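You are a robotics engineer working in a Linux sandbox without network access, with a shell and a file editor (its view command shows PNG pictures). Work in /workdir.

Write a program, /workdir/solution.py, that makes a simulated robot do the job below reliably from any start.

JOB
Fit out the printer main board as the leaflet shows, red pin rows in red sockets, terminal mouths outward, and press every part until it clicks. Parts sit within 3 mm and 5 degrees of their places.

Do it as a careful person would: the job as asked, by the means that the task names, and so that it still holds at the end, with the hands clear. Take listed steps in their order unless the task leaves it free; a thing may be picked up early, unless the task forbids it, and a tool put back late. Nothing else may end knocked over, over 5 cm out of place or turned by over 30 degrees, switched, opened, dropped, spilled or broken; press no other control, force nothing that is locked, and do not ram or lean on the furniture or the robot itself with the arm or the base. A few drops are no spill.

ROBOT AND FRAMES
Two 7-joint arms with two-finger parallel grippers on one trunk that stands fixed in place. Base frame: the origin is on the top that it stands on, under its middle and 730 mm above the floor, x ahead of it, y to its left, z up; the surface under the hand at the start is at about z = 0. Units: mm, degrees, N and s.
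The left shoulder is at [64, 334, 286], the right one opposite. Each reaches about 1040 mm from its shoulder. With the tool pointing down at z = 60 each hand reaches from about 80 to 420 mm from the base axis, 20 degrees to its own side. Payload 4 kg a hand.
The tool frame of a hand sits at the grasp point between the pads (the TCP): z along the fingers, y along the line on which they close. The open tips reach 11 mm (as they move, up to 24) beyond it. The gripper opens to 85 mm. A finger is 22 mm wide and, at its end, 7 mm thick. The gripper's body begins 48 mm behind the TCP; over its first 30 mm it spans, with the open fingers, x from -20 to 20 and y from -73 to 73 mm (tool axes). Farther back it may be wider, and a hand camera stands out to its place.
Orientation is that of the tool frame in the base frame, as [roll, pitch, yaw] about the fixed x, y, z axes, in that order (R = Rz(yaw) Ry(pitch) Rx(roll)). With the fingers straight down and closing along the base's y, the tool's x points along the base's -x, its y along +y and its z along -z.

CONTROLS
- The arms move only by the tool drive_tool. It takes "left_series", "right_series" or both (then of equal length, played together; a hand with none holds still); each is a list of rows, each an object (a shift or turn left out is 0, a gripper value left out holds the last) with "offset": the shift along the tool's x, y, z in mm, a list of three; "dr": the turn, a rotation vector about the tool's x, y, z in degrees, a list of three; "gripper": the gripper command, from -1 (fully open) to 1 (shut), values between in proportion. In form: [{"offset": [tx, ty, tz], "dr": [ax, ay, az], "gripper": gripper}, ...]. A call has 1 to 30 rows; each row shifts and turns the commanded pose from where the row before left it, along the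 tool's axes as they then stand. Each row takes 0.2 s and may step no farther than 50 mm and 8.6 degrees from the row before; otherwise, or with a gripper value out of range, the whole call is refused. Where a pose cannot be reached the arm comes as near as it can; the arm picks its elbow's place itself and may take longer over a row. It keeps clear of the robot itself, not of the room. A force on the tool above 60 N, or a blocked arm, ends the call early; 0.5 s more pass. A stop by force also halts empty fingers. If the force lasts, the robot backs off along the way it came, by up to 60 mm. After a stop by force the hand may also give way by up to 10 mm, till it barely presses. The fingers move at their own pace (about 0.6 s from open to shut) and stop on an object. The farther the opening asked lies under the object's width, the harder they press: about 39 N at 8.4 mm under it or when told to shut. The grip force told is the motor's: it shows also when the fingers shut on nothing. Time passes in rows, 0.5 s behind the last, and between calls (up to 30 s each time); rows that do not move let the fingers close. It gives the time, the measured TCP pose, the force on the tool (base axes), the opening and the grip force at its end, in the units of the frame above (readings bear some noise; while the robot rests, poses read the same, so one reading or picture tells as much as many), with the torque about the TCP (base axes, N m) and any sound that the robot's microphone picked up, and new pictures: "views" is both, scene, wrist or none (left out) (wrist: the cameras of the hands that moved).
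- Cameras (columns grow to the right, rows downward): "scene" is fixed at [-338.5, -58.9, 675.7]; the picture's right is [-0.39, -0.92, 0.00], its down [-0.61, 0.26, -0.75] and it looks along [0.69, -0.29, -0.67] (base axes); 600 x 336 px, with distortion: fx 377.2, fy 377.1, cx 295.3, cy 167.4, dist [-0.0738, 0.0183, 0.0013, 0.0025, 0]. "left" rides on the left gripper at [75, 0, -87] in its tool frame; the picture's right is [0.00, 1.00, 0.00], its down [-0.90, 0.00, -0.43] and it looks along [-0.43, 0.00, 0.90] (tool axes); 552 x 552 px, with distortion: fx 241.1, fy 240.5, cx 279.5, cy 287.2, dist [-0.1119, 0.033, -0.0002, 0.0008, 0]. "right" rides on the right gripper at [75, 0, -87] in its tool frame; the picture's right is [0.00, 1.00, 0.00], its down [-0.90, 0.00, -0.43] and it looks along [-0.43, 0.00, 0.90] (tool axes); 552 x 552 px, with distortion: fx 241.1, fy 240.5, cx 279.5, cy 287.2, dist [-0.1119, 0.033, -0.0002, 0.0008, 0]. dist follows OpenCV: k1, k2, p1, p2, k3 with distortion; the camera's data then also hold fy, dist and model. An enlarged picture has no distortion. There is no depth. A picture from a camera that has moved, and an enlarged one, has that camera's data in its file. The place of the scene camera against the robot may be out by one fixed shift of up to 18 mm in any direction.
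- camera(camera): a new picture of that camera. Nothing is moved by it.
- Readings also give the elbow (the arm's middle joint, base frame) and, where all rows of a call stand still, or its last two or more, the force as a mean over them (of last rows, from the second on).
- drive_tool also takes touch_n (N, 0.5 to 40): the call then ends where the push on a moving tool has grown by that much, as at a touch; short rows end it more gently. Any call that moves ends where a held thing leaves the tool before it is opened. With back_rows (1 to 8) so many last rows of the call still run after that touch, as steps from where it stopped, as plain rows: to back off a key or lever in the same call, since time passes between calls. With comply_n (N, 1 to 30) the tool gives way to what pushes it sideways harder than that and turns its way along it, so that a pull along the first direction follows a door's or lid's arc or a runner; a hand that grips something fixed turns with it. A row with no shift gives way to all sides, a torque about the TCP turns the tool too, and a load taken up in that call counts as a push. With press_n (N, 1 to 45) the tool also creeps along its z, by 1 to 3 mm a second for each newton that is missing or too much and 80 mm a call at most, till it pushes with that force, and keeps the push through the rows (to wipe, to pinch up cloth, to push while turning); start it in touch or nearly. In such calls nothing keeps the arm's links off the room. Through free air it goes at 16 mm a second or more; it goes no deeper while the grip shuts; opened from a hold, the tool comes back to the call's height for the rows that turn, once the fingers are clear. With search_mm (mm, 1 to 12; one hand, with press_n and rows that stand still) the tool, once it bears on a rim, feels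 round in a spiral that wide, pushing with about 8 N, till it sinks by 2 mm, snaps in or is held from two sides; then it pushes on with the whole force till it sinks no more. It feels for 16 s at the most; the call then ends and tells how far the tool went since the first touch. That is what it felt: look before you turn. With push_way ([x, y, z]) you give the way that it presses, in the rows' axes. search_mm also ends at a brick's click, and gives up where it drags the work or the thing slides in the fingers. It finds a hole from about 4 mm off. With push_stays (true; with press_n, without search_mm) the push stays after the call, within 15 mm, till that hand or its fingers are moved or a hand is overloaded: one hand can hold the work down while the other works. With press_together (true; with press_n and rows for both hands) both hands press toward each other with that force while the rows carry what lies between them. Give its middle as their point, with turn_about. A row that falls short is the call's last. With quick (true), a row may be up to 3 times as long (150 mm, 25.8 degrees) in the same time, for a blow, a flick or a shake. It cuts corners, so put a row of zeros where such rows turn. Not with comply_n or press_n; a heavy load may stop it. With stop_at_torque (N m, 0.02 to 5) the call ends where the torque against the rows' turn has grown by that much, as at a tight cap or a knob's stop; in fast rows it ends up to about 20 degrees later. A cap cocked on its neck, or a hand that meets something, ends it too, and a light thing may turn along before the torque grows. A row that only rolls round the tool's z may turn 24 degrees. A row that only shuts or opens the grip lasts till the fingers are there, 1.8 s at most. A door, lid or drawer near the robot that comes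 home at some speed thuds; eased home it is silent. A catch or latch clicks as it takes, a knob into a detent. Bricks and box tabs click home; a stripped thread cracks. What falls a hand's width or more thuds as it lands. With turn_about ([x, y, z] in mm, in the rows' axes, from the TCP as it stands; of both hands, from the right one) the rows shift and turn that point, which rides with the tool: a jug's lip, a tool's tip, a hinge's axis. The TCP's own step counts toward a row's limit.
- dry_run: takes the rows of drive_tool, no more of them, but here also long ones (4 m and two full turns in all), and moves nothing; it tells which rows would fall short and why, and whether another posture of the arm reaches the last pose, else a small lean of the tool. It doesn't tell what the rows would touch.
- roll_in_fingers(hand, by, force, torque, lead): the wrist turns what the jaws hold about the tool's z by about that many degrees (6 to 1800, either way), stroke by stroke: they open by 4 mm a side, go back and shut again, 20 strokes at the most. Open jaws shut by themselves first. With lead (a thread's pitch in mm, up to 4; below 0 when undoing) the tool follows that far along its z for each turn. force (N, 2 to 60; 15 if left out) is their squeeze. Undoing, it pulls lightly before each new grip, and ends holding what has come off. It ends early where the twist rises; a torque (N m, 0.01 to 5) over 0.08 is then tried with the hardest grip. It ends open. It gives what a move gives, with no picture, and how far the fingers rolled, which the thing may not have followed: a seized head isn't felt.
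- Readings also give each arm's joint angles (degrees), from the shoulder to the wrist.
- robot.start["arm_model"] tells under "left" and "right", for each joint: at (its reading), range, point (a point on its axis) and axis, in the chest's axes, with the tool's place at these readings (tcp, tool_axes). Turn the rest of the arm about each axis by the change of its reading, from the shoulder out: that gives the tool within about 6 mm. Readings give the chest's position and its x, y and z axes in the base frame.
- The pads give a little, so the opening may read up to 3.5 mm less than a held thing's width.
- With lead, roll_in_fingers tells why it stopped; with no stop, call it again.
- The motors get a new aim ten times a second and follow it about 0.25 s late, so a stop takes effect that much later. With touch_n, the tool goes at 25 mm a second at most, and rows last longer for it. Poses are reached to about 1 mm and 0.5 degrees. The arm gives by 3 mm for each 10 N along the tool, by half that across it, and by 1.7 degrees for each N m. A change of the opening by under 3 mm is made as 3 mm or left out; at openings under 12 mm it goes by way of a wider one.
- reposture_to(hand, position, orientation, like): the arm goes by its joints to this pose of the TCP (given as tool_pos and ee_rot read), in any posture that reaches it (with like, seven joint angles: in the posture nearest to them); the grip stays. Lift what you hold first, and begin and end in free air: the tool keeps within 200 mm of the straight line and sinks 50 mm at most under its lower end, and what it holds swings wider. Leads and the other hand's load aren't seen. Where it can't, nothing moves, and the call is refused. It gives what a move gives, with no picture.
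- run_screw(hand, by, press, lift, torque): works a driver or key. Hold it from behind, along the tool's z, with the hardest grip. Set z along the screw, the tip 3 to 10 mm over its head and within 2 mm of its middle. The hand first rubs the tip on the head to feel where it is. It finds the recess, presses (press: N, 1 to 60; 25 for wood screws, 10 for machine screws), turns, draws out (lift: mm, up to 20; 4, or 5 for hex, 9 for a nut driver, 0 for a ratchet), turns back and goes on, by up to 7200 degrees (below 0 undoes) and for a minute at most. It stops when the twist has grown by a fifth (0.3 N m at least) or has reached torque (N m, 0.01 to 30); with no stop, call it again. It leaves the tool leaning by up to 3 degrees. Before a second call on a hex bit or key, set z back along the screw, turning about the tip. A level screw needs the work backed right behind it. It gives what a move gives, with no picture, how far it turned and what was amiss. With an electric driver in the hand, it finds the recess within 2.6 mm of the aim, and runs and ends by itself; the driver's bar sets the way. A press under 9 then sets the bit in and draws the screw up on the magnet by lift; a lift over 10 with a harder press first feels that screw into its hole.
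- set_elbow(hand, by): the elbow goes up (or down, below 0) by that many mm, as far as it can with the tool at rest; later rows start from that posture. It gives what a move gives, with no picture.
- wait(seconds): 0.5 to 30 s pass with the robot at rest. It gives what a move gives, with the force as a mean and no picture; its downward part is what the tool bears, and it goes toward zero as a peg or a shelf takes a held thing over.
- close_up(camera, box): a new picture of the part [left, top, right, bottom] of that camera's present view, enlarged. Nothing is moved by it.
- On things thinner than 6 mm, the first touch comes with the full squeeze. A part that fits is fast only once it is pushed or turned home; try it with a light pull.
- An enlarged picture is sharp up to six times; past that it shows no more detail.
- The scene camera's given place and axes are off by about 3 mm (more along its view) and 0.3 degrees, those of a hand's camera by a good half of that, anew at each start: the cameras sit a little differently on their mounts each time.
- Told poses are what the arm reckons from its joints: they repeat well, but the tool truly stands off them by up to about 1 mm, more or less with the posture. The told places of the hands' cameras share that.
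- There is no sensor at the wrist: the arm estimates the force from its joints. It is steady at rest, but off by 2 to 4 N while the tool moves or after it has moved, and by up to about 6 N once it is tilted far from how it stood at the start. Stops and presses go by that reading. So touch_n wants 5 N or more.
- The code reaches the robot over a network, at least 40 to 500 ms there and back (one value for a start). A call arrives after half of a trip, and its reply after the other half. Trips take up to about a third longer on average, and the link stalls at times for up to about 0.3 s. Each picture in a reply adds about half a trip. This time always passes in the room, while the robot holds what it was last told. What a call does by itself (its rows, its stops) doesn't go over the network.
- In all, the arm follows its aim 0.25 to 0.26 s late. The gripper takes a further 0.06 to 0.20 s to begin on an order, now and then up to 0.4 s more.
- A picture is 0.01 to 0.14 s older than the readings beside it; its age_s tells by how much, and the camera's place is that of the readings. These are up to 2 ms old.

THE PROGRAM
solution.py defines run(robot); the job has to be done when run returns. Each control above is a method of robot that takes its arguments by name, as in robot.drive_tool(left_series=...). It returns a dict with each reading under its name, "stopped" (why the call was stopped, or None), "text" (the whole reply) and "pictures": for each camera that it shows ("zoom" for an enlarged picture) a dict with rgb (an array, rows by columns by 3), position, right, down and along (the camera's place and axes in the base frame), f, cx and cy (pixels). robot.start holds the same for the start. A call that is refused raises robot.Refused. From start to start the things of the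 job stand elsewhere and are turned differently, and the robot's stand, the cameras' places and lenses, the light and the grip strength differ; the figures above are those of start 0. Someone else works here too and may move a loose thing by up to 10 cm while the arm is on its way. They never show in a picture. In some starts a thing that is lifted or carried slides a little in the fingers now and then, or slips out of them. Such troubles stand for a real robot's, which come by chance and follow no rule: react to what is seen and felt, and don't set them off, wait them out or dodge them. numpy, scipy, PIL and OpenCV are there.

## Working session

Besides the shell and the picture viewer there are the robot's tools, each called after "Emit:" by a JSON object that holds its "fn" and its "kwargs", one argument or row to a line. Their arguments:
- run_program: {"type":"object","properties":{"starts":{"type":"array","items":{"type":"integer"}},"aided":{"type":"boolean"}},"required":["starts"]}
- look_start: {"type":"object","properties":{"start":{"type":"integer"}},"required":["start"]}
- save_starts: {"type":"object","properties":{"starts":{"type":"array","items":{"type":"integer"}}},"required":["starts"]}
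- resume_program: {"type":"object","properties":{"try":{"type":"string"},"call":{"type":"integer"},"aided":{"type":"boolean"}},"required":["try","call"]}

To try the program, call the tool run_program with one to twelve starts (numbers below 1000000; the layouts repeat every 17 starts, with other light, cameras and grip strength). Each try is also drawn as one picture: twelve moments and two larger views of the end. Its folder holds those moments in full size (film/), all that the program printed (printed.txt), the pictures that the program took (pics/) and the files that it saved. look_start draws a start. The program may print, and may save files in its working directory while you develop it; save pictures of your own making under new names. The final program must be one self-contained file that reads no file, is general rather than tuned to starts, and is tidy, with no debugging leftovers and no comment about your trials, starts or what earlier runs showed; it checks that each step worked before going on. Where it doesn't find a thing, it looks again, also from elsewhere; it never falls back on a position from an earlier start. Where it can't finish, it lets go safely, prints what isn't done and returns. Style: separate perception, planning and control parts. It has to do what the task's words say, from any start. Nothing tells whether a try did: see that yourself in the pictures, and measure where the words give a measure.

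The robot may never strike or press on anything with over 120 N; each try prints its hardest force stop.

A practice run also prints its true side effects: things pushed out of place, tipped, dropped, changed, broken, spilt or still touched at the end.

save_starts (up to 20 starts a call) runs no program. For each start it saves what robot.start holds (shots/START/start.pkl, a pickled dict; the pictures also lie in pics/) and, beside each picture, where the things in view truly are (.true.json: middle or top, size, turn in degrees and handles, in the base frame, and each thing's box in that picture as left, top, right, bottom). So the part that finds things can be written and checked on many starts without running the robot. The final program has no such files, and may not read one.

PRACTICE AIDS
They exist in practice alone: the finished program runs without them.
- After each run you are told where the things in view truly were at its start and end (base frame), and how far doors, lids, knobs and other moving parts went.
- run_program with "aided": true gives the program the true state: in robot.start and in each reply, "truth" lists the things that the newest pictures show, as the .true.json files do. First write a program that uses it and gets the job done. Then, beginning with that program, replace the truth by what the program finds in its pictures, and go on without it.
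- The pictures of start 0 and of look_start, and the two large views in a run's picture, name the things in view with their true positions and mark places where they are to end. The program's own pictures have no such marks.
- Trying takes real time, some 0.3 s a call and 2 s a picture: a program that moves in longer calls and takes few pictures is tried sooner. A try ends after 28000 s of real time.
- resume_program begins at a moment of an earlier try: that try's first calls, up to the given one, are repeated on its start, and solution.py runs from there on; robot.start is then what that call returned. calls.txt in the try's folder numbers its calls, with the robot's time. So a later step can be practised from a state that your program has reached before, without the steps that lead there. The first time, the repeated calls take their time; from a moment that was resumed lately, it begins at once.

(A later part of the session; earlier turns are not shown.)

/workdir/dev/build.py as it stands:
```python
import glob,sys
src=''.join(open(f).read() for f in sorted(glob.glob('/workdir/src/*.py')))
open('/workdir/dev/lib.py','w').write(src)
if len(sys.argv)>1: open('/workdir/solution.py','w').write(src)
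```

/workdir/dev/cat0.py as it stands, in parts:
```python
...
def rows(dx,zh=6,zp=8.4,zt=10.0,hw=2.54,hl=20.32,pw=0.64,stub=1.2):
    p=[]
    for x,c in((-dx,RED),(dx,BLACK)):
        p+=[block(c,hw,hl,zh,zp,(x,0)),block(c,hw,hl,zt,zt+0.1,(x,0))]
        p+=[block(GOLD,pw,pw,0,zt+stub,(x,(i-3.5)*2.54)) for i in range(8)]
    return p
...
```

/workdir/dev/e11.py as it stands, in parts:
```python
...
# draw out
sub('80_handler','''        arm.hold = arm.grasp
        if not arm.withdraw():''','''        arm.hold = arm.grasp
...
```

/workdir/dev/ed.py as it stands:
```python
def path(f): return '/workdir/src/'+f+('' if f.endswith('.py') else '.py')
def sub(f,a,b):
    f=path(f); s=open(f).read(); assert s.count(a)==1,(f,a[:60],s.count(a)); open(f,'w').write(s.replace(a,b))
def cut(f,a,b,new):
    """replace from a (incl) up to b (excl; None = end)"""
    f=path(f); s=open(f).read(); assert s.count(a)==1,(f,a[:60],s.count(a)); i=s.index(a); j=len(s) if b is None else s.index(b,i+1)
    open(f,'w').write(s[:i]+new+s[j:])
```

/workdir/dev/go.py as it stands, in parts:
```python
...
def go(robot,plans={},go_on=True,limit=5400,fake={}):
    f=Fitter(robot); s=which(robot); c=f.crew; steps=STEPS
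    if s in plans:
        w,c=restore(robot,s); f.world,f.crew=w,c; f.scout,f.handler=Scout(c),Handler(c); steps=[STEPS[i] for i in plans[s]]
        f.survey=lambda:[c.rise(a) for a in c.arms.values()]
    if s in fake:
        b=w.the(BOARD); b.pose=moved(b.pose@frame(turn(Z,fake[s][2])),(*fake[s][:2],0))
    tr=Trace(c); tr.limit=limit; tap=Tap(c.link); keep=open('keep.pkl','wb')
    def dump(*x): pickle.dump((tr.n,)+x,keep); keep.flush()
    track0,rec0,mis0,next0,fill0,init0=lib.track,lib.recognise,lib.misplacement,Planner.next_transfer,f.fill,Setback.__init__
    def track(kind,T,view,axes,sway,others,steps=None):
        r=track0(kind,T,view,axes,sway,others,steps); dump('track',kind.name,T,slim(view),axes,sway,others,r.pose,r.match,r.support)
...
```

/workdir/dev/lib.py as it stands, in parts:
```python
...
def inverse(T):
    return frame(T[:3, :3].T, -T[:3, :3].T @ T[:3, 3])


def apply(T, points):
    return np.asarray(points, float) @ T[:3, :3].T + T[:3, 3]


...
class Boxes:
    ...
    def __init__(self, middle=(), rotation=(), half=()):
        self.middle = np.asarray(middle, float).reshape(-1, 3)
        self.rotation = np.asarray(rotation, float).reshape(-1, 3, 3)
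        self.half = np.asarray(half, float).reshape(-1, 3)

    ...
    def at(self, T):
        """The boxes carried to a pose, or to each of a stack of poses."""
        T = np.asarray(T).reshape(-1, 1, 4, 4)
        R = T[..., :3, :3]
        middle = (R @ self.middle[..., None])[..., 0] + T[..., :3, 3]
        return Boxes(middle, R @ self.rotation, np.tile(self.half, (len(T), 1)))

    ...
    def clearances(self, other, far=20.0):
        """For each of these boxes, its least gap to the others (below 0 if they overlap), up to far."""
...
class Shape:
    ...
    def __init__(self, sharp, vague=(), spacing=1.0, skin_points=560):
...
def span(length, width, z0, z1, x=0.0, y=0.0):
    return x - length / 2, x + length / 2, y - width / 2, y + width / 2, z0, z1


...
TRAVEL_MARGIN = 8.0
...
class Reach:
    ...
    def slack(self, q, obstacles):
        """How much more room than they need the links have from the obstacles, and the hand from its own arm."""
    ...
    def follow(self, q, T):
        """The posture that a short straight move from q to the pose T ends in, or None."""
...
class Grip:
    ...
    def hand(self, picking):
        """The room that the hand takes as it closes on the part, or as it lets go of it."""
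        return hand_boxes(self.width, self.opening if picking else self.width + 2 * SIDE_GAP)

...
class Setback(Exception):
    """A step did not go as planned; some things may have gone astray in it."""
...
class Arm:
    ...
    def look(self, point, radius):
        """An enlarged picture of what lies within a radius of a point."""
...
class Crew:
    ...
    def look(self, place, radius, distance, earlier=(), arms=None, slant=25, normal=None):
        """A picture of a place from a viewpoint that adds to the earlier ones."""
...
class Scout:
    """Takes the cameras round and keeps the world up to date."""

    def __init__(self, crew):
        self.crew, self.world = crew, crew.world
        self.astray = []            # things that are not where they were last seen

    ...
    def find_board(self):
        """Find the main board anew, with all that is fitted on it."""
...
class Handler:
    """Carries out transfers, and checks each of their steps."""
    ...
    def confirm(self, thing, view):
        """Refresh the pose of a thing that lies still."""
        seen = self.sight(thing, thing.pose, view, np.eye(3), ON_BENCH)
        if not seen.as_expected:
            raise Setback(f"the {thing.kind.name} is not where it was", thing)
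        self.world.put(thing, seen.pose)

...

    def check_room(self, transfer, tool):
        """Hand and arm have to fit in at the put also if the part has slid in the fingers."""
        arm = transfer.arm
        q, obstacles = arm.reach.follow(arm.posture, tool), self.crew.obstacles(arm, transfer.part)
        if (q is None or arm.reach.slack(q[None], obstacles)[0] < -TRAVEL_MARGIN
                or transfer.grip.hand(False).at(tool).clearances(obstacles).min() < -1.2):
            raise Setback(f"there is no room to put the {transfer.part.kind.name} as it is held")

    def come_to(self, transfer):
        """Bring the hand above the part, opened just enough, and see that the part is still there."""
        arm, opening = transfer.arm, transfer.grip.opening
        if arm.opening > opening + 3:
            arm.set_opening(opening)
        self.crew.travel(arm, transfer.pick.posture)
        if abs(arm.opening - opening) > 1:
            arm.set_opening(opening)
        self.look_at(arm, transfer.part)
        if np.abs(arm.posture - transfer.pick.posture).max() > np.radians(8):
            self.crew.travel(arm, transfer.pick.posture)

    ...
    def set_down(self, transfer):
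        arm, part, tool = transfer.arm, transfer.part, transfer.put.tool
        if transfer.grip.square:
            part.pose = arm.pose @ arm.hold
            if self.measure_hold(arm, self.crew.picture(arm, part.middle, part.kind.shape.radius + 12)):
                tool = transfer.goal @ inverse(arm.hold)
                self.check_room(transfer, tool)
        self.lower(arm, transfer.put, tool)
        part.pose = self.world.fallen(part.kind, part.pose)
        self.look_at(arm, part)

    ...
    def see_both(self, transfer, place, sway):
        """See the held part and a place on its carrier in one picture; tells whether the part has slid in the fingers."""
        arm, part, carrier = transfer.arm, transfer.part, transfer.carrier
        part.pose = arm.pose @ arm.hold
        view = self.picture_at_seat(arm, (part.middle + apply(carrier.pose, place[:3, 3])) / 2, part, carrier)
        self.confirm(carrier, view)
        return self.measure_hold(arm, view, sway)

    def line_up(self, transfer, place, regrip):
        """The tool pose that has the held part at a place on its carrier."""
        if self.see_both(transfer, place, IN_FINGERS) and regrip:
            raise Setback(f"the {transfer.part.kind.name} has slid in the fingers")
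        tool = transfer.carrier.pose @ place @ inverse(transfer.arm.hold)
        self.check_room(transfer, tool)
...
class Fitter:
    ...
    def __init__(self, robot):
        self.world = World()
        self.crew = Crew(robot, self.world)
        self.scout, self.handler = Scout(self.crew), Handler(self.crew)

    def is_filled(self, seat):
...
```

```bash
cd /workdir && cat src/12_parts.py src/07_shape.py src/30_world.py
```

```text
# ======================================================================
# What is known beforehand: the kit and the leaflet's steps
# ======================================================================

ANY_WAY = np.array([aligning(Z, way) @ turn(Z, spin) for way in spread_directions(130) for spin in range(0, 360, 18)])
UPRIGHT = np.array([turn(Z, spin) for spin in range(0, 360, 4)])


class Kind:
    """A kind of thing: how it looks, the room it takes, and the sides (their normals) it can lie on.

    Its origin is in the middle of its underside. Its body may be gripped, its pins may not. It looks much the
    same when turned about z by a multiple of the period; twins are the other poses that it can be mistaken in.
    Finger tips press it home on the middle of its top, unless it has other press points. If it has mouths, its front
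    holds some points in them and as many beside them.
    """

    def __init__(self, name, shape, body, pins=(), marks=(), period=360, twins=(), rests=(Z,), ways=ANY_WAY, press_points=None,
                 front=None):
        self.name, self.shape, self.marks = name, shape, marks
        self.body, self.solid = Boxes.spanning(body), Boxes.spanning(list(body) + list(pins))
        self.alike = [turn(Z, angle) for angle in range(0, 360, period)]
        self.twins, self.rests, self.ways, self.front = twins, rests, ways, front
        self.press_points = press_points or [shape.high * Z]


def span(length, width, z0, z1, x=0.0, y=0.0):
    return x - length / 2, x + length / 2, y - width / 2, y + width / 2, z0, z1


def half_turn(axis, z=0.0):
    return shift(z=z) @ frame(turn(axis, 180)) @ shift(z=-z)


def pin_rows(apart):
    """The two rows of pins under a module, the red one toward -x."""
    pieces = []
    for colour, x in ((RED, -apart / 2), (BLACK, apart / 2)):
        pieces += [(colour, *span(2.4, 20.25, 6, 8.5, x)), (colour, *span(2.4, 20.25, 10.1, 10.2, x))]
        pieces += [(GOLD, *span(0.64, 0.64, 0, 11.45, x, (i - 3.5) * 2.54)) for i in range(8)]
    return pieces


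def fuse(name, colour):
    pieces = [(colour, *span(18.4, 3.8, 6.6, 16.6)), (colour, *span(18.8, 5.2, 16.6, 18.9))]
    pieces += [(GREY, *span(5.35, 0.6, 0, 6.6, x)) for x in (-4.62, 4.62)]
    return Kind(name, Shape(pieces), [span(18.9, 4.2, 6.6, 16.6), span(19, 5.4, 16.6, 19)], [span(14.6, 0.7, 0, 6.6)],
                (colour,), 180, [half_turn(X, 12.75)], [turn(X, 86.6) @ Z, turn(X, -86.6) @ Z])


def terminal(name, colour, ways):
    """A terminal block, its mouths toward -y."""
    length, places = ways * 5.08 + 3.66, (np.arange(ways) - (ways - 1) / 2) * 5.08
    pieces = [(colour, *span(length, 12.65, 6.85, 20.5)), (colour, *span(length - 1.7, 9, 0, 6.85))]
    mouths = [(BLACK, *span(3.2, 0.2, 10.8, 15.5, x, -6.33)) for x in places]
    screws = [(GREY, *span(3, 3, 20.5, 21, x)) for x in places]
    front = np.array([[(x + aside, -6.33, z) for x in places for aside in np.linspace(-1, 1, 4) for z in heights]
                      for heights in (np.linspace(11.6, 14.7, 5), (8.2, 9, 17.4, 18.2, 19))])
    return Kind(name, Shape(pieces + mouths, screws), [span(length - 1.7, 9, 0, 7), span(length + 0.2, 13, 7, 21)],
                marks=(colour,), period=180, rests=[Z, Y, -Y, X, -X, -Z], front=front)


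def pocket_rim(outer, inner, z0, z1, x=0.0, y=0.0):
    """The four walls between an outer and an inner length and width."""
    (a, b), (da, db) = np.add(outer, inner) / 4, np.subtract(outer, inner) / 2
    return [wall for side in (-1, 1)
            for wall in (span(da, outer[1], z0, z1, x + side * a, y), span(outer[0], db, z0, z1, x, y + side * b))]


DRIVER = Kind("stepper driver",
              Shape(pin_rows(12.7) + [(WHITE, *span(15.1, 20.25, 8.5, 10.1)), (BLUE, *span(9.1, 12.95, 10.1, 22))]),
              [span(15.24, 20.32, 6, 10.1), span(9.1, 13, 10.1, 22)], [span(13.4, 18.5, 0, 11.5)],
              (BLUE, RED), rests=[Z, turn(Y, 104.4) @ Z, turn(Y, -104.4) @ Z, turn(X, 107.1) @ Z, turn(X, -107.1) @ Z, -Z])
RADIO = Kind("radio module",
             Shape(pin_rows(22.86) + [(NAVY, *span(25.7, 33.75, 8.5, 10.1)), (GREY, *span(13.9, 16.9, 10.1, 13.15, y=-0.5))]),
             [span(25.4, 20.32, 6, 8.5), span(25.7, 34, 8.5, 10.1), span(14, 18, 10.1, 13.2)], [span(23.5, 18.5, 0, 11.5)],
             (NAVY,), rests=[Z, turn(Y, 82.6) @ Z, turn(Y, -82.6) @ Z, -Z])
RED_FUSE, YELLOW_FUSE = fuse("red fuse", RED), fuse("yellow fuse", YELLOW)
GREEN_TERMINAL, ORANGE_TERMINAL = terminal("green terminal", LIME, 4), terminal("orange terminal", ORANGE, 2)
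BRIDGE = Kind("fan bridge",
              Shape([(ORANGE, *piece) for piece in [span(164, 47.9, 0, 4.8)] + pocket_rim((46.9, 46.9), (42, 42), 4.8, 9)],
                    [(GREY, *span(28, 28, -0.02, 4.82))], spacing=2),
              [span(164, 48, 0, 5)] + pocket_rim((47, 47), (41, 41), 5, 9), [], (ORANGE,), 180, ways=UPRIGHT,
              press_points=[(-55, 0, 5), (55, 0, 5)])
FAN = Kind("fan", Shape([(BLACK, *span(39.8, 39.8, 0, 13.7))], [(WHITE, *span(12, 12, 13, 13.75))], spacing=1.5),
           [span(40, 40, 0, 14)], [], (BLACK,), 90, [half_turn(X, 6.85)], [Z, X, -X, Y, -Y, -Z])

DRIVER_PLACES = [(x, 24) for x in (-48, -24, 0, 24, 48)]
RADIO_PLACE, FUSE_PLACES, GREEN_PLACE, ORANGE_PLACE = (-47, -26), [(-5, -19), (22, -19)], (8, -40), (52, -34)
POSTS = [(-75.5, 24), (75.5, 24)]


def main_board():
    sockets = [(colour, *span(4.1, 21.7, 10, 18.5, x + side * apart / 2, y))
               for (x, y), apart in [(place, 12.7) for place in DRIVER_PLACES] + [(RADIO_PLACE, 22.86)]
               for colour, side in ((RED, -1), (BLACK, 1))]
    sockets += [(BLACK, *span(20.5, 6.8, 10, 18, *place)) for place in FUSE_PLACES]
    headers = [(LIME, *span(26.2, 12.85, 10, 18, *GREEN_PLACE)), (ORANGE, *span(16.1, 12.85, 10, 18, *ORANGE_PLACE))]
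    walls = pocket_rim((26.2, 12.85), (23, 9.7), 10, 18, *GREEN_PLACE) + [headers[1][1:]]
    stripes = [(colour, *span(20.3, 2.8, 10, 10.1, x, y - 5.3)) for colour, (x, y) in zip((RED, YELLOW), FUSE_PLACES)]
    posts = [span(*size, *place) for place in POSTS for size in ((12, 12, 6, 43), (6.2, 6.2, 43, 53))]
    base, card, capacitors = span(164, 108, 0, 6), span(138, 98, 6, 10), span(104, 7, 10, 17.5, y=43)
    shape = Shape(sockets + headers + stripes + [(GREEN, *card)], [(GREY, *piece) for piece in posts + [base]], 1.5, 1500)
    return Kind("main board", shape, [piece[1:] for piece in sockets] + walls + posts + [base, card, capacitors],
                marks=(RED,), ways=UPRIGHT)


BOARD = main_board()
LEAFLET_SIZE, LEAFLET_LEAN = (420, 306), 30
WORK_BOARD_SIZE = (520, 220, 12)
WORK_BOARD_PIECES = [span(*WORK_BOARD_SIZE[:2], 0, 12)] + [span(10, 58, 12, 21.5, x, -70) for x in (-211, -121)]
FUSE_STANDS = [span(21.6, 7.8, 12, 19.5, x, 69.3) for x in (129, 184)]
WORK_BOARD = Kind("work board", Shape([(GREY, *piece) for piece in WORK_BOARD_PIECES], spacing=20), WORK_BOARD_PIECES + FUSE_STANDS)


class Seat:
    """Where a kind of part goes on its carrier, how deep it sinks in, and the turns that are all the same.

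    The tool may slant from the part's axis by so many degrees as it puts the part in. A part that meets the seat's
    mouth sinks in under a push of so many newtons. A tight seat has a neighbour toward -x that leaves just room for a pad.
    """

    def __init__(self, kind, carrier, place, depth, period=360, slant=30, entry=13, tight=False):
        self.kind, self.carrier, self.depth, self.slant, self.entry, self.tight = kind, carrier, depth, slant, entry, tight
        self.poses = [frame(turn(Z, angle), place) for angle in range(0, 360, period)]


STEPS = ([Seat(DRIVER, BOARD, (*place, 12.5), 6) for place in DRIVER_PLACES]
         + [Seat(RADIO, BOARD, (*RADIO_PLACE, 12.5), 6, entry=46)]
         + [Seat(RED_FUSE, BOARD, (*FUSE_PLACES[0], 11.4), 6.6, 180, 55, 29),
            Seat(YELLOW_FUSE, BOARD, (*FUSE_PLACES[1], 11.4), 6.6, 180, 55, 29, tight=True)]
         + [Seat(GREEN_TERMINAL, BOARD, (*GREEN_PLACE, 11.1), 6.9), Seat(ORANGE_TERMINAL, BOARD, (*ORANGE_PLACE, 11.1), 6.9),
            Seat(BRIDGE, BOARD, (0, 24, 43), 10, 180), Seat(FAN, BRIDGE, (0, 0, 5), 4, 90)])
KIT = [seat.kind for seat in STEPS]
CUES = {NAVY: [DRIVER, RADIO], ORANGE: [BRIDGE, ORANGE_TERMINAL], YELLOW: [YELLOW_FUSE], LIME: [GREEN_TERMINAL],
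        BLACK: [FAN], RED: [RED_FUSE, DRIVER, RADIO]}


OPEN = -1
RED, ORANGE, YELLOW, GOLD, LIME, GREEN, BLUE, NAVY, BLACK, GREY, WHITE = range(11)


def spread_directions(count):
    """Directions spread evenly over the sphere."""
    z = 1 - (2 * np.arange(count) + 1) / count
    around = np.arange(count) * np.pi * (3 - np.sqrt(5))
    return np.stack([np.sqrt(1 - z ** 2) * np.cos(around), np.sqrt(1 - z ** 2) * np.sin(around), z], axis=1)


DIRECTIONS = spread_directions(150)


class Shape:
    """A rigid thing made of coloured boxes, with sample points on its edges and faces.

    A piece is (colour, x0, x1, y0, y1, z0, z1); the edges of vague pieces are not looked for.
    """

    def __init__(self, sharp, vague=(), spacing=1.0, skin_points=560):
        pieces, self.skin_points = list(sharp) + list(vague), skin_points
        self.colours = np.array([piece[0] for piece in pieces])
        self.boxes = Boxes.spanning([piece[1:] for piece in pieces])
        corners = self.boxes.corners()
        self.low, self.high = corners.min(axis=0), corners.max(axis=0)
        self.middle = (self.low + self.high) / 2
        self.radius = float(np.linalg.norm(corners - self.middle, axis=1).max())
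        self.sample_edges(len(sharp), spacing)

    def colour_at(self, points):
        """The colour of the piece that holds each point, or OPEN."""
        inside = self.boxes.distances(points) == 0
        return np.where(inside.any(axis=1), self.colours[inside.argmax(axis=1)], OPEN)

    def first_hits(self, eye, directions):
        """Range and colour of what rays from the eye meet, all in the shape's frame."""
        entries = self.boxes.entries(eye, directions)
        ranges = entries.min(axis=1)
        return ranges, np.where(np.isfinite(ranges), self.colours[entries.argmin(axis=1)], OPEN)

    def sample_edges(self, count, spacing):
        rows = []
        for box, axis, b, c in itertools.product(range(count), range(3), (-1, 1), (-1, 1)):
            n = int(round(2 * self.boxes.half[box, axis] / spacing))
            rows += [(box, axis, *np.roll([(2 * i + 1) / n - 1, b, c], axis)) for i in range(n)]
        rows = np.array(rows)
        box, axis = rows[:, 0].astype(int), rows[:, 1].astype(int)
        points = self.boxes.middle[box] + rows[:, 2:] * self.boxes.half[box]
        around = np.stack([b * np.eye(3)[(axis + 1) % 3] + c * np.eye(3)[(axis + 2) % 3]
                           for b, c in ((1, 1), (1, -1), (-1, -1), (-1, 1))], axis=1)
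        seen = self.colour_at(points[:, None] + 0.004 * around).reshape(-1, 4)
        free = seen == OPEN
        one_colour = np.where(free, 99, seen).min(axis=1) == seen.max(axis=1)
        real = free.any(axis=1) & ~((free.sum(axis=1) == 2) & one_colour)
        self.edge_points, self.edge_ways = points[real], np.eye(3)[axis[real]]
        self.edge_probes = (points + 0.03 * unit((around * free[..., None]).sum(axis=1)))[real]
        self.edge_source = rows[real]

    def skin(self):
        """Points spread over the surface: places, area vectors, colours, and from where each shows."""
        count, half = self.skin_points, self.boxes.half
        areas = np.repeat(4 * half.prod(axis=1, keepdims=True) / half, 2, axis=1).ravel()
        shares = areas ** 0.8 / np.sum(areas ** 0.8)
        face = np.searchsorted(np.cumsum(shares), (np.arange(count) + 0.5) / count)
        box, normals = face // 6, np.eye(3)[face % 6 // 2] * (face % 2 * 2 - 1)[:, None]
        steps = (np.arange(count)[:, None] * [0.8191725, 0.6710436, 0.5497005] + 0.4) % 1 * 2 - 1
        points = self.boxes.middle[box] + np.where(normals != 0, normals, steps) * half[box]
        bare = self.colour_at(points + 0.01 * normals) == OPEN
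        points, normals, colours = points[bare], normals[bare], self.colours[box[bare]]
        shows = []
        for eye in self.middle + DIRECTIONS * 12 * self.radius:
            sight = points + 0.02 * normals - eye
            hidden = self.first_hits(eye, unit(sight))[0] < np.linalg.norm(sight, axis=1)
            shows.append(~hidden | (np.sum(sight * normals, axis=1) > 0))
        return points, normals * (areas / shares / count)[face[bare], None], colours, np.array(shows)


# ======================================================================
# Perception: what is known of the bench
# ======================================================================

LOOSE_THINGS_TOP = 36.0


class Thing:
    """A thing of a known kind at a known pose."""

    def __init__(self, kind, pose):
        self.kind, self.pose = kind, pose
        self.seat = None            # the seat that it has been put into

    @property
    def middle(self):
        return apply(self.pose, self.kind.shape.middle)

    @property
    def solid(self):
        return self.kind.solid.at(self.pose)


class World:
    """The things found so far, and the room that is kept clear of for want of a closer look."""

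    def __init__(self):
        self.room = cell_boxes() + Boxes.spanning([(-2000, 2000, -2000, 2000, -50, 0)])
        self.unexplored = Boxes.spanning([(-900, 900, -900, 900, 0, 100), (220, 900, -900, 900, 0, SURVEY_HEIGHT - 50)])
        self.leaflet = Boxes()
        self.leeway = 0.0           # by which the margins of the leaflet and the work board are cut, if there is no other way
        self.things = []

    def all(self, kind):
        return [thing for thing in self.things if thing.kind is kind]

    def the(self, kind):
        return next(iter(self.all(kind)), None)

    def loose(self, *kinds):
        """The parts that are still to be fitted, or those of some kinds."""
        return [thing for thing in self.things if thing.kind in (kinds or KIT) and not thing.seat]

    @contextlib.contextmanager
    def supposing(self, part, pose):
        """For planning ahead: as if a part lay elsewhere."""
        real, part.pose = part.pose, pose
        yield
        part.pose = real

    def standing_in(self, seat, highest):
        """A loose part that is at its place in a seat and no higher above it than given, with its pose on the carrier."""
        for part, place in itertools.product(self.loose(seat.kind), seat.poses):
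            aside, height = misplacement(seat.kind, inverse(self.the(seat.carrier).pose @ place) @ part.pose)
            if aside < 2.5 and -2.5 < height < highest:
                return part, place
        return None

    def note_home(self, seat, part, place):
        part.pose, part.seat = self.the(seat.carrier).pose @ place, seat

    def missing(self):
        return {kind for kind in KIT if len(self.all(kind)) < KIT.count(kind)}

    def put(self, thing, pose):
        """Note where a thing is; what is seated on it goes along."""
        for rider in self.things:
            if rider.seat and rider.seat.carrier is thing.kind:
                self.put(rider, pose @ inverse(thing.pose) @ rider.pose)
        thing.pose = pose
        if thing not in self.things:
            self.things.append(thing)

    def solids(self, *without):
        return sum((thing.solid for thing in self.things if thing not in without), Boxes())

    def lookalikes(self, colours):
        """The known things, but of the large ones, on which a part may have fallen, only the pieces of some colours."""
        large = [thing for thing in self.things if thing.kind in (BOARD, BRIDGE)]
        return sum((thing.kind.shape.boxes[np.isin(thing.kind.shape.colours, colours)].at(thing.pose) for thing in large),
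                   self.solids(self.the(WORK_BOARD), *large))

    def margin(self, thing):
        """What is added to a thing for all that is not known exactly; none can be spared between the two fuses."""
        if thing.seat and thing.kind is RED_FUSE and self.loose(YELLOW_FUSE):
            return -SIDE_GAP - 0.5, -1.0, -1.5
        return (1.5 - self.leeway, 1.5 - self.leeway, 0) if thing.kind is WORK_BOARD else 0.8

    def obstacles(self, *without):
        fixed = self.room + self.leaflet.grown(-self.leeway)
        return sum((thing.solid.grown(self.margin(thing)) for thing in self.things if thing not in without), fixed)

    def level_under(self, points):
        """The height of the bench, or of the work board on it, under each point."""
        local = apply(inverse(self.the(WORK_BOARD).pose), points)
        return WORK_BOARD_SIZE[2] * np.all(np.abs(local[..., :2]) < np.array(WORK_BOARD_SIZE[:2]) / 2, axis=-1)

    def fallen(self, kind, T):
        """The pose in which a part comes to lie that is let go of at the pose T."""
        flat = laid_flat(kind, T)
        corners = kind.shape.boxes.at(flat).corners()
        return moved(flat, (self.level_under(corners.mean(axis=0)) - corners[:, 2].min()) * Z)

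    def settled(self, kind, T):
        """A seen pose, laid exactly on one of the kind's sides and on a level of the bench if it nearly is."""
        flat = laid_flat(kind, T)
        if np.radians(angle_between(flat, T)) * kind.shape.radius > 1.6:
            return T
        lowest = kind.shape.boxes.at(flat).corners()[:, 2].min()
        level = min((0, WORK_BOARD_SIZE[2]), key=lambda z: abs(z - lowest))
        return moved(flat, (level - lowest) * Z) if abs(level - lowest) < 3 else flat

    def settle(self):
        for part in self.loose():
            part.pose = self.settled(part.kind, part.pose)


def misplacement(kind, T):
    """For a part at the pose T in its seat's frame: how far its lower corners are beside their places, and above them."""
    corners = np.array(list(itertools.product((-1, 1), (-1, 1), [0]))) * kind.shape.high
    off = apply(T, corners) - corners
    return np.linalg.norm(off[:, :2], axis=1).max(), max(T[2, 3], off[:, 2].max() - 1)


def laid_flat(kind, T):
    """A pose, tipped about the thing's middle onto the nearest of its sides."""
    middle = apply(T, kind.shape.middle)
    up = max((T[:3, :3] @ rest for rest in kind.rests), key=lambda way: way[2])
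    return shift(*middle) @ frame(aligning(up, Z)) @ shift(*-middle) @ T
```

```bash
cd /workdir && cp -r src dev/src_bak10 && cat > dev/e12.py <<'EOF'
from ed import *
sub('12_parts','''(colour, *span(length - 1.7, 9, 0, 6.85))]
''','''(colour, *span(length - 1.7, 9, 0.7, 6.85)),
              (colour, *span(length - 3.5, 7.2, -0.2, 0.7))]
''')
sub('07_shape','''        self.edge_source = rows[real]
''','')
cut('80_handler','    def check_room(','    def come_to(','''    def has_room(self, transfer, tool):
        """Whether hand and arm fit in at the put, with the tool at another pose than planned."""
        arm = transfer.arm
        q, obstacles = arm.reach.follow(arm.posture, tool), self.crew.obstacles(arm, transfer.part)
        return (q is not None and arm.reach.slack(q[None], obstacles)[0] > -TRAVEL_MARGIN
                and transfer.grip.hand(False).at(tool).clearances(obstacles).min() > -1.2)

''')
sub('80_handler','''                tool = transfer.goal @ inverse(arm.hold)
                self.check_room(transfer, tool)
''','''                corrected = transfer.goal @ inverse(arm.hold)
                tool = corrected if self.has_room(transfer, corrected) else tool
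''')
sub('80_handler','''        self.check_room(transfer, tool)
        return tool
''','''        if not self.has_room(transfer, tool):
            raise Setback(f"there is no room to put the {transfer.part.kind.name} in as it is held")
        return tool
''')
sub('80_handler','''    def __init__(self, crew):
        self.crew, self.world, self.link = crew, crew.world, crew.link
''','''    def __init__(self, crew, scout):
        self.crew, self.scout, self.world, self.link = crew, scout, crew.world, crew.link
''')
sub('80_handler','''        self.confirm(carrier, view)
        home = carrier.pose @ place
''','''        try:
            self.confirm(carrier, view)
        except Setback:
            self.scout.find_board()
            view = self.crew.look(apply(carrier.pose @ place, part.kind.shape.middle), part.kind.shape.radius + 40, 170, slant=15)
            self.confirm(carrier, view)
        home = carrier.pose @ place
''')
sub('90_job','''        self.scout, self.handler = Scout(self.crew), Handler(self.crew)
''','''        self.scout = Scout(self.crew)
        self.handler = Handler(self.crew, self.scout)
''')
EOF
cd dev && python3 e12.py && cd .. && sed -i 's/f.scout,f.handler=Scout(c),Handler(c); steps/f.scout=Scout(c); f.handler=Handler(c,f.scout); steps/' dev/go.py && grep -n "edge_source\|check_room" -r src dev/*.py | grep -v "^dev/e\|lib.py" ; python3 dev/build.py && cat src/55_plan.py
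```

```text
dev/dims.py:48:        src=S.edge_source; box=src[:,0].astype(int); nf=len(free); ng=len(groups)


# ======================================================================
# Planning: transfers
# ======================================================================

ONE_MORE = 4.0          # the cost of any transfer besides the one into the seat
LAST_RESORT = 30.0      # that of a rough grip; a drag, or moving a neighbour out of the way, costs yet more


class Stop:
    """A tool pose at which a part is taken or left; it is reached from a posture that lies by a height along a way from it."""

    def __init__(self, tool, way, height, posture, strain):
        self.tool, self.way, self.height, self.posture, self.cost = tool, way, height, posture, strain_cost(strain)


class Transfer:
    """One arm takes a part in one grip and leaves it at a goal pose: on a level, or in a carrier's seat."""

    def __init__(self, arm, part, grip, pick, put, goal, cost, seat=None, carrier=None):
        self.arm, self.part, self.grip, self.pick, self.put, self.goal = arm, part, grip, pick, put, goal
        self.seat, self.carrier = seat, carrier
        self.cost = cost + pick.cost + put.cost + joint_travel(pick.posture, put.posture) / 2
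        self.way = None         # the postures that carry the part from above the pick to above the put


class Drag(Transfer):
    """The shut fingers bear on a part with the edge of their pads, and draw it along the level that it lies on."""


def strain_cost(strain):
    return 0.4 * strain


def cheapest(options):
    """Best-first search. An option is a cost with a transfer, or a least cost with a generator of finer options."""
    heap, order = [], itertools.count()
    while not isinstance(options, Transfer):
        for cost, option in options:
            if np.isfinite(cost):
                heapq.heappush(heap, (cost, next(order), option))
        if not heap:
            return None
        options = heapq.heappop(heap)[2]
    return options


class Planner:
    """Finds the next transfer toward filling a seat, in the world as it is known just now."""

    def __init__(self, crew, seat, failures=()):
        self.crew, self.world, self.seat, self.failures = crew, crew.world, seat, failures
        self.arms, self.carrier = list(crew.arms.values()), self.world.the(seat.carrier)
        self.free_spots, self.lying_poses = functools.cache(self.free_spots), functools.cache(self.lying_poses)

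    def next_transfer(self):
        parts = self.world.loose(self.seat.kind)
        return cheapest([(0, self.into_seat(part)) for part in parts] + [(2 * ONE_MORE, self.detours(parts))])

    def loose_near(self, places, reach):
        return [thing for thing in self.world.loose() if thing.kind is not BRIDGE
                and any(0 < np.linalg.norm(thing.middle - place) < reach + thing.kind.shape.radius for place in places)]

    def detours(self, parts):
        """Ways to get some parts to where they can be taken for the seat, or to clear the seat if it is hemmed in."""
        if any(self.next_steps):
            yield from ((2 * ONE_MORE, self.onto_level(part)) for part in parts)
            neighbours = self.loose_near([part.middle for part in parts], 45)
        else:
            parts, neighbours = self.loose_near([apply(self.carrier.pose, self.seat.poses[0][:3, 3])], 60), []
        drag_cost = 2 * LAST_RESORT + ONE_MORE * sum(isinstance(failure, Drag) for failure in self.failures)
        yield from ((LAST_RESORT, self.into_the_open(part, LAST_RESORT)) for part in parts)
        yield from ((drag_cost, self.dragged(part, drag_cost)) for part in parts)
        yield from ((2.4 * LAST_RESORT, self.into_the_open(thing, 2.4 * LAST_RESORT)) for thing in neighbours)

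    def obstacles(self, *without):
        return sum((arm.reach.base for arm in self.arms), self.world.obstacles(*without))

    def stop(self, arm, T, boxes, part, ways, near=None):
        """How an arm, with boxes that ride with its tool, comes to the pose T along one of some ways; None if it can't."""
        obstacles, all_round = self.crew.obstacles(arm, part), self.crew.obstacles(arm) + self.world.unexplored
        postures = arm.reach.postures(T, obstacles, near)[0][:4]
        for way in ways if len(postures) else ():
            heights = np.arange(20, 141, 10)
            raised = boxes.at([moved(T, height * way) for height in heights])
            passes, stays = (raised.clearances(others + arm.reach.base, 15).reshape(len(heights), -1).min(axis=1) > room
                             for others, room in ((obstacles, 1.5), (all_round, TRAVEL_MARGIN + 2)))
            for height in heights[np.logical_and.accumulate(passes) & stays][:1]:
                for q, strain in zip(postures, arm.reach.strain(postures)):
                    for share in (0.5, 1):
                        q = None if q is None else arm.reach.follow(q, moved(T, share * height * way))
                    if q is not None and arm.reach.slack(q[None], all_round)[0] > 0:
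                        return Stop(T, way, height, q, strain)
        return None

    def pick_stop(self, arm, part, grip):
        T = part.pose @ grip.tool
        return self.stop(arm, T, grip.hand(True), part, ways_out(T))

    def put_stop(self, arm, kind, grip, goal, part=None, way=None, near=None):
        T = goal @ grip.tool
        return self.stop(arm, T, grip.hand(False) + kind.solid.at(grip.hold), part, ways_out(T) if way is None else [way], near)

    def carried(self, transfer):
        """A transfer with its way through the air, if there is one; the higher that is, the more it costs."""
        arm, part, grip = transfer.arm, transfer.part, transfer.grip
        transfer.way = arm.reach.path(transfer.pick.posture, transfer.put.posture, self.crew.obstacles(arm, part) + self.world.unexplored,
                                      hand_boxes(grip.width) + part.kind.solid.at(grip.hold), LOW_WAYS)
        if transfer.way:
            yield transfer.cost + max(arm.reach.kin.forward(np.array(transfer.way))[2][:, 2, 3].max() - 150, 0) / 100, transfer

    def families(self, part, grips, which, extra):
        """Some grips on a part by families: the least cost in each, its most promising grips and their costs so far."""
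        up = part.pose[2, :3]
        room = grips.heights(which, up) + part.pose[2, 3]
        room[:, :2] -= self.world.level_under(part.solid.corners()).min()
        costs = grips.costs[which] + extra + lean_cost(-grips.tools[which, :3, 2] @ up)
        for failure in self.failures:
            if failure.part.kind is part.kind:
                costs += ONE_MORE * (np.sum(grips.holds[which, :3, :3] * failure.grip.hold[:3, :3], axis=(1, 2)) > 2.95)
        over_bench = costs + crowding_cost(np.minimum(room, 6))
        room[:, 2:] -= WORK_BOARD_SIZE[2]
        over_board = costs + crowding_cost(np.minimum(room, 6))
        few = np.union1d(grips.best_of_families(which, over_bench, 30), grips.best_of_families(which, over_board, 40))
        for family in np.unique(grips.families[which[few]]):
            some = few[grips.families[which[few]] == family]
            yield over_bench[some].min(), which[some], costs[some]

    def sockets(self):
        """The ways into the seat: the part's pose in it, the grips that can put it there and their costs."""
        return [(self.carrier.pose @ pose, *seat_grips(self.seat, index)) for index, pose in enumerate(self.seat.poses)]

    def seat_crowding(self, which, goal, part=None):
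        grips, way = grips_of(self.seat.kind), goal[:3, 2]
        return (grips.crowding(which, goal, self.obstacles(part, self.carrier), False, way)
                + grips.crowding(which, goal, self.carrier.solid, False, way) / 4)

    def into_seat(self, part):
        grips = grips_of(part.kind)

        def by_family(which, costs, goal):
            costs = costs + grips.crowding(which, part.pose, self.obstacles(part), True) + self.seat_crowding(which, goal, part)
            for arm in self.arms:
                yield costs.min(), by_arm(arm, grips[which[costs.argmin()]], costs.min(), goal)

        def by_arm(arm, grip, cost, goal):
            pick = self.pick_stop(arm, part, grip)
            put = pick and self.put_stop(arm, part.kind, grip, goal, part, goal[:3, 2], pick.posture)
            if put:
                transfer = Transfer(arm, part, grip, pick, put, goal, cost, self.seat, self.carrier)
                yield transfer.cost, self.carried(transfer)

        for goal, allowed, extra in self.sockets():
            for least, which, costs in self.families(part, grips, allowed, extra):
                yield least + 1.5, by_family(which, costs, goal)

    def last_steps(self, taking):
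        """The best grips into the seat, given each grip's cost of taking the part: cost, grip and arms."""
        grips, options, steps = grips_of(self.seat.kind), [], []
        for goal, which, costs in self.sockets():
            costs = costs + grips.costs[which] + taking[which]
            few = grips.best_of_families(which, costs, 12)
            which, costs = which[few], costs[few] + self.seat_crowding(which[few], goal)
            options += [(costs[i], grips[which[i]], goal) for i in grips.best_of_families(which, costs, 1)]
        for cost, grip, goal in sorted(options, key=lambda option: option[0]):
            if steps and cost > min(step[0] for step in steps) + 1.5:
                break
            puts = [(arm, self.put_stop(arm, self.seat.kind, grip, goal, way=goal[:3, 2])) for arm in self.arms]
            steps += [(cost + put.cost, grip, [arm]) for arm, put in puts if put]
        return steps

    def next_steps(self):
        """For each side that the part may lie on, the best grips to go on with: cost of all that follows, grip, arms."""
        grips = grips_of(self.seat.kind)
        steps = last = [self.last_steps(taking) for taking, _, _ in grips.on_sides]
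        for _ in range(2):
            onward = [putting + min((step[0] for step in some), default=np.inf)
                      for (_, putting, _), some in zip(grips.on_sides, steps)]
            steps = []
            for (taking, _, _), own in zip(grips.on_sides, last):
                costs = ONE_MORE + 3 + grips.costs + taking + np.min(onward, axis=0)
                some = own + [(costs[i], grips[i], self.arms) for i in grips.best_of_families(grips.every, costs, 1)[:4]]
                some.sort(key=lambda step: step[0])
                steps.append([step for step in some[:6] if step[0] < some[0][0] + 2])
        return steps

    def free_spots(self, part):
        """Places on the work board with room to set a part down, and their costs."""
        board, (length, width, height) = self.world.the(WORK_BOARD), WORK_BOARD_SIZE
        spots = apply(board.pose, [(x, y, height) for x in np.arange(-length / 2 + 30, length / 2 - 29, 20)
                                   for y in np.arange(-width / 2 + 30, width / 2 - 29, 20)])
        room = (self.world.solids(part, board) + board.solid[1:]).distances(spots).min(axis=1) - min(part.kind.shape.radius, 30)
        costs = 30 / np.clip(room, 1, 45) + np.linalg.norm(spots - part.middle, axis=1) / 400
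        kept = []
        for i in np.argsort(costs):
            if room[i] > 10 and all(np.linalg.norm(spots[i] - spots[k]) > 35 for k in kept):
                kept.append(i)
        return spots[kept], costs[kept]

    def awkwardness(self, arms, part, grip, poses, picking):
        """A rough cost of a grip on a part at each of many poses: how near things are, and how the arm is strained."""
        tools, boxes = poses @ grip.tool, grip.hand(picking)
        room = boxes.at(tools).clearances(self.obstacles(part), 12).reshape(len(tools), len(boxes))
        costs = crowding_cost(np.minimum(room + np.repeat([2, 0], [2, len(boxes) - 2]), 12))
        free = np.isfinite(costs)
        costs[free] += strain_cost(np.min([arm.reach.least_strains(tools[free]) for arm in arms], axis=0))
        return costs

    def spread_out(self, part, R):
        """Poses of a part at the free spots, turned by R and then every way about the vertical, and their costs."""
        (spots, costs), spins = self.free_spots(part), UPRIGHT[::5]
        poses = np.array([lying(part.kind, spin @ R, spot) for spot in spots for spin in spins]).reshape(-1, 4, 4)
        return poses, np.repeat(costs, len(spins))

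    def lying_poses(self, part, side):
        """The best poses of a part on one of its sides to go on from: cost, pose and the step that follows."""
        (poses, costs), steps = self.spread_out(part, aligning(part.kind.rests[side], Z)), self.next_steps[side]
        onward = np.array([costs + cost - 0.5 + self.awkwardness(arms, part, grip, poses, True) for cost, grip, arms in steps])
        costs, which = onward.min(axis=0), onward.argmin(axis=0)
        return [(costs[i], poses[i], steps[which[i]]) for i in np.argsort(costs)[:200] if np.isfinite(costs[i])]

    def onto_level(self, part):
        """Ways to set a part down on a side and at a place from which its seat is nearer."""
        grips = grips_of(part.kind)

        def by_family(side, which, costs, onward):
            costs = costs + grips.crowding(which, part.pose, self.obstacles(part), True)
            best = which[costs.argmin()]
            for arm in self.arms:
                yield costs.min() + onward, by_arm(arm, side, grips[best], grips.on_sides[side][2][best], costs.min())

        def by_arm(arm, side, grip, up, cost):
            pick = self.pick_stop(arm, part, grip)
            places = self.lying_poses(part, side) if pick else ()
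            if places:
                tipped, height = aligning(up, part.kind.rests[side]), WORK_BOARD_SIZE[2]
                goals = np.array([lying(part.kind, T[:3, :3] @ tipped, (*apply(T, part.kind.shape.middle)[:2], height))
                                  for _, T, _ in places])
                costs = cost - 0.5 + self.awkwardness([arm], part, grip, goals, False) + [place[0] for place in places]
                costs[[distance_between(goal, part.pose) < 15 and angle_between(goal, part.pose) < 20 for goal in goals]] = np.inf
                for i in np.argsort(costs)[:12]:
                    yield costs[i] + pick.cost + 0.3, by_goal(arm, grip, pick, goals[i], costs[i], *places[i][1:])

        def by_goal(arm, grip, pick, goal, cost, landed, step):
            put = self.put_stop(arm, part.kind, grip, goal, part, near=pick.posture)
            with self.world.supposing(part, landed):
                leads_on = put and any(self.pick_stop(next_arm, part, step[1]) for next_arm in step[2])
            if leads_on:
                transfer = Transfer(arm, part, grip, pick, put, goal, cost - put.cost)
                yield transfer.cost, self.carried(transfer)

        for side, ((_, putting, _), steps) in enumerate(zip(grips.on_sides, self.next_steps)):
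            for least, which, costs in self.families(part, grips, grips.every, putting + ONE_MORE) if steps else ():
                yield least + steps[0][0] + 1.5, by_family(side, which, costs, steps[0][0] + 1.5)

    def into_the_open(self, part, extra):
        """Ways to take a part in any grip and leave it, no matter how it falls, at a free spot somewhere else."""
        grips = rough_grips(part)

        def by_family(which, costs):
            costs = costs + grips.crowding(which, part.pose, self.obstacles(part), True, -part.pose[:3, :3] @ grips.holds[which[0], 2, :3])
            for arm in self.arms:
                yield costs.min() + 2, by_arm(arm, grips[which[costs.argmin()]], costs.min())

        def by_arm(arm, grip, cost):
            pick = self.pick_stop(arm, part, grip)
            if pick:
                goals, costs = self.spread_out(part, part.pose[:3, :3])
                lowest = (grip.hand(False).at(grip.tool).corners() @ part.pose[2, :3]).min() + goals[:, 2, 3]
                goals[:, 2, 3] += np.maximum(WORK_BOARD_SIZE[2] + 2 - lowest, 0)
                costs = cost + costs + self.awkwardness([arm], part, grip, goals, False)
                costs[np.linalg.norm(goals[:, :3, 3] - part.pose[:3, 3], axis=1) < 70] = np.inf
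                for i in np.argsort(costs)[:12]:
                    yield costs[i] + pick.cost, by_goal(arm, grip, pick, goals[i], costs[i])

        def by_goal(arm, grip, pick, goal, cost):
            put = self.put_stop(arm, part.kind, grip, goal, part, near=pick.posture)
            if put:
                transfer = Transfer(arm, part, grip, pick, put, goal, cost - put.cost)
                yield transfer.cost, self.carried(transfer)

        for least, which, costs in self.families(part, grips, grips.every, extra) if grips else ():
            yield least + 2, by_family(which, costs)

    def dragged(self, part, extra):
        """Ways to draw a part along and turn it under the finger tips, in one stroke or more, to where the pads can take it."""
        grips, hand, obstacles = grips_of(part.kind), hand_boxes(0), self.obstacles(part)
        top = shift(*part.kind.body.at(part.pose).corners()[:, :2].mean(axis=0), part.solid.corners()[:, 2].max())
        moves = [move for move in itertools.product((3, 12, 25, 45, 70), range(0, 360, 20), range(-80, 81, 20)) if move[0] > 3 or move[2]]
        tracks = np.array([[top @ frame(turn(Z, share * spin), share * length * turn(Z, heading) @ X) @ inverse(top)
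                            for share in np.linspace(0, 1, 7)] for length, heading, spin in moves])
        room = part.solid.at(shift(z=2) @ tracks).clearances(obstacles, 3).reshape(*tracks.shape[:2], -1).min(axis=2)
        stays_level = self.world.level_under((tracks[:, -1] @ top)[:, :3, 3]) == self.world.level_under(top[:3, 3])
        free = stays_level & (room.min(axis=1) > np.minimum(room[:, 0], 1) - 1.5)
        tracks, costs = tracks[free], extra + np.abs(moves)[free] @ (1 / 50, 0, 1 / 60) + np.maximum(2 - room[free], 0).mean(axis=1)
        taking = grips.costs + grips.on_sides[np.argmax(np.array(part.kind.rests) @ part.pose[2, :3])][0]
        costs += np.min([taking[i] + self.awkwardness(self.arms, part, grips[i], tracks[:, -1] @ part.pose, True)
                         for i in grips.best_of_families(grips.every, taking, 1)[:24]], axis=0)

        def by_track(track, least):
            for yaw, lean in itertools.product(range(0, 360, 15), (12, -12, 20, -20, 32, -32)):
                tool = top @ on_finger_tips(yaw, lean)
                room = hand.at(track @ tool).clearances(obstacles, 6).reshape(len(track), -1) + 1.5
                cost = least + crowding_cost(room).max() / 2 + abs(lean) / 15
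                for arm in self.arms:
                    yield cost, by_arm(arm, tool, track[-1], cost)

        def by_arm(arm, tool, move, cost):
            pick = self.stop(arm, tool, hand, part, [Z])
            put = pick and self.stop(arm, move @ tool, hand, part, [Z], pick.posture)
            if put and arm.reach.follow(pick.posture, moved(put.tool, pick.height * Z)) is not None:
                drag = Drag(arm, part, Grip(inverse(tool) @ part.pose, 0, 0, False), pick, put, move @ part.pose, cost)
                yield drag.cost, drag

        for i, strokes in itertools.product(np.argsort(costs)[:12], (1, 2, 3)):
            cost = costs[i] + ONE_MORE * (strokes - 1)
            yield cost, by_track(tracks[i, :1 + 6 // strokes], cost)

    def press_stop(self, part, point):
        """An arm and a stop for pressing a point of a part home with the tips of the shut fingers; None if there is none."""
        options, hand = [], hand_boxes(0)
        for yaw, lean, arm in itertools.product(range(0, 360, 45), (0, 15, -15, 30, -30), self.arms):
            T = part.pose @ shift(*point) @ on_finger_tips(yaw, lean)
            cost = crowding_cost(hand.at(T).clearances(self.obstacles(part), 6)[None])[0] + abs(lean) / 5 + yaw % 90 / 45
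            stop = cost < min((option[0] for option in options), default=np.inf) and self.stop(arm, T, hand, part, [part.pose[:3, 2]])
            if stop:
                options.append((cost + stop.cost + joint_travel(stop.posture, arm.posture), arm, stop))
        return min(options, key=lambda option: option[0])[1:] if options else None


def on_finger_tips(yaw, lean):
    """The tool pose in which the tips of the shut fingers bear on the origin from above: flat, or with an edge if they lean."""
    return frame(pointing_down(yaw, lean)) @ shift(PAD_HALF_WIDTH * np.sign(lean), 0, -tip_reach(0))


def ways_out(T):
    """The ways in which a hand at the pose T can leave a part that lies between its pads: upward, or backward."""
    upward = unit(Z - T[2, 1] * T[:3, 1])
    return upward, unit(upward - T[:3, 2]), -T[:3, 2]


def lying(kind, R, spot):
    """The pose of a part, turned by R, whose middle is above a spot and whose lowest corner is level with it."""
    middle, lowest = R @ kind.shape.middle, (kind.solid.corners() @ R[2]).min()
    return frame(R, np.subtract(spot, (middle[0], middle[1], lowest)))
```

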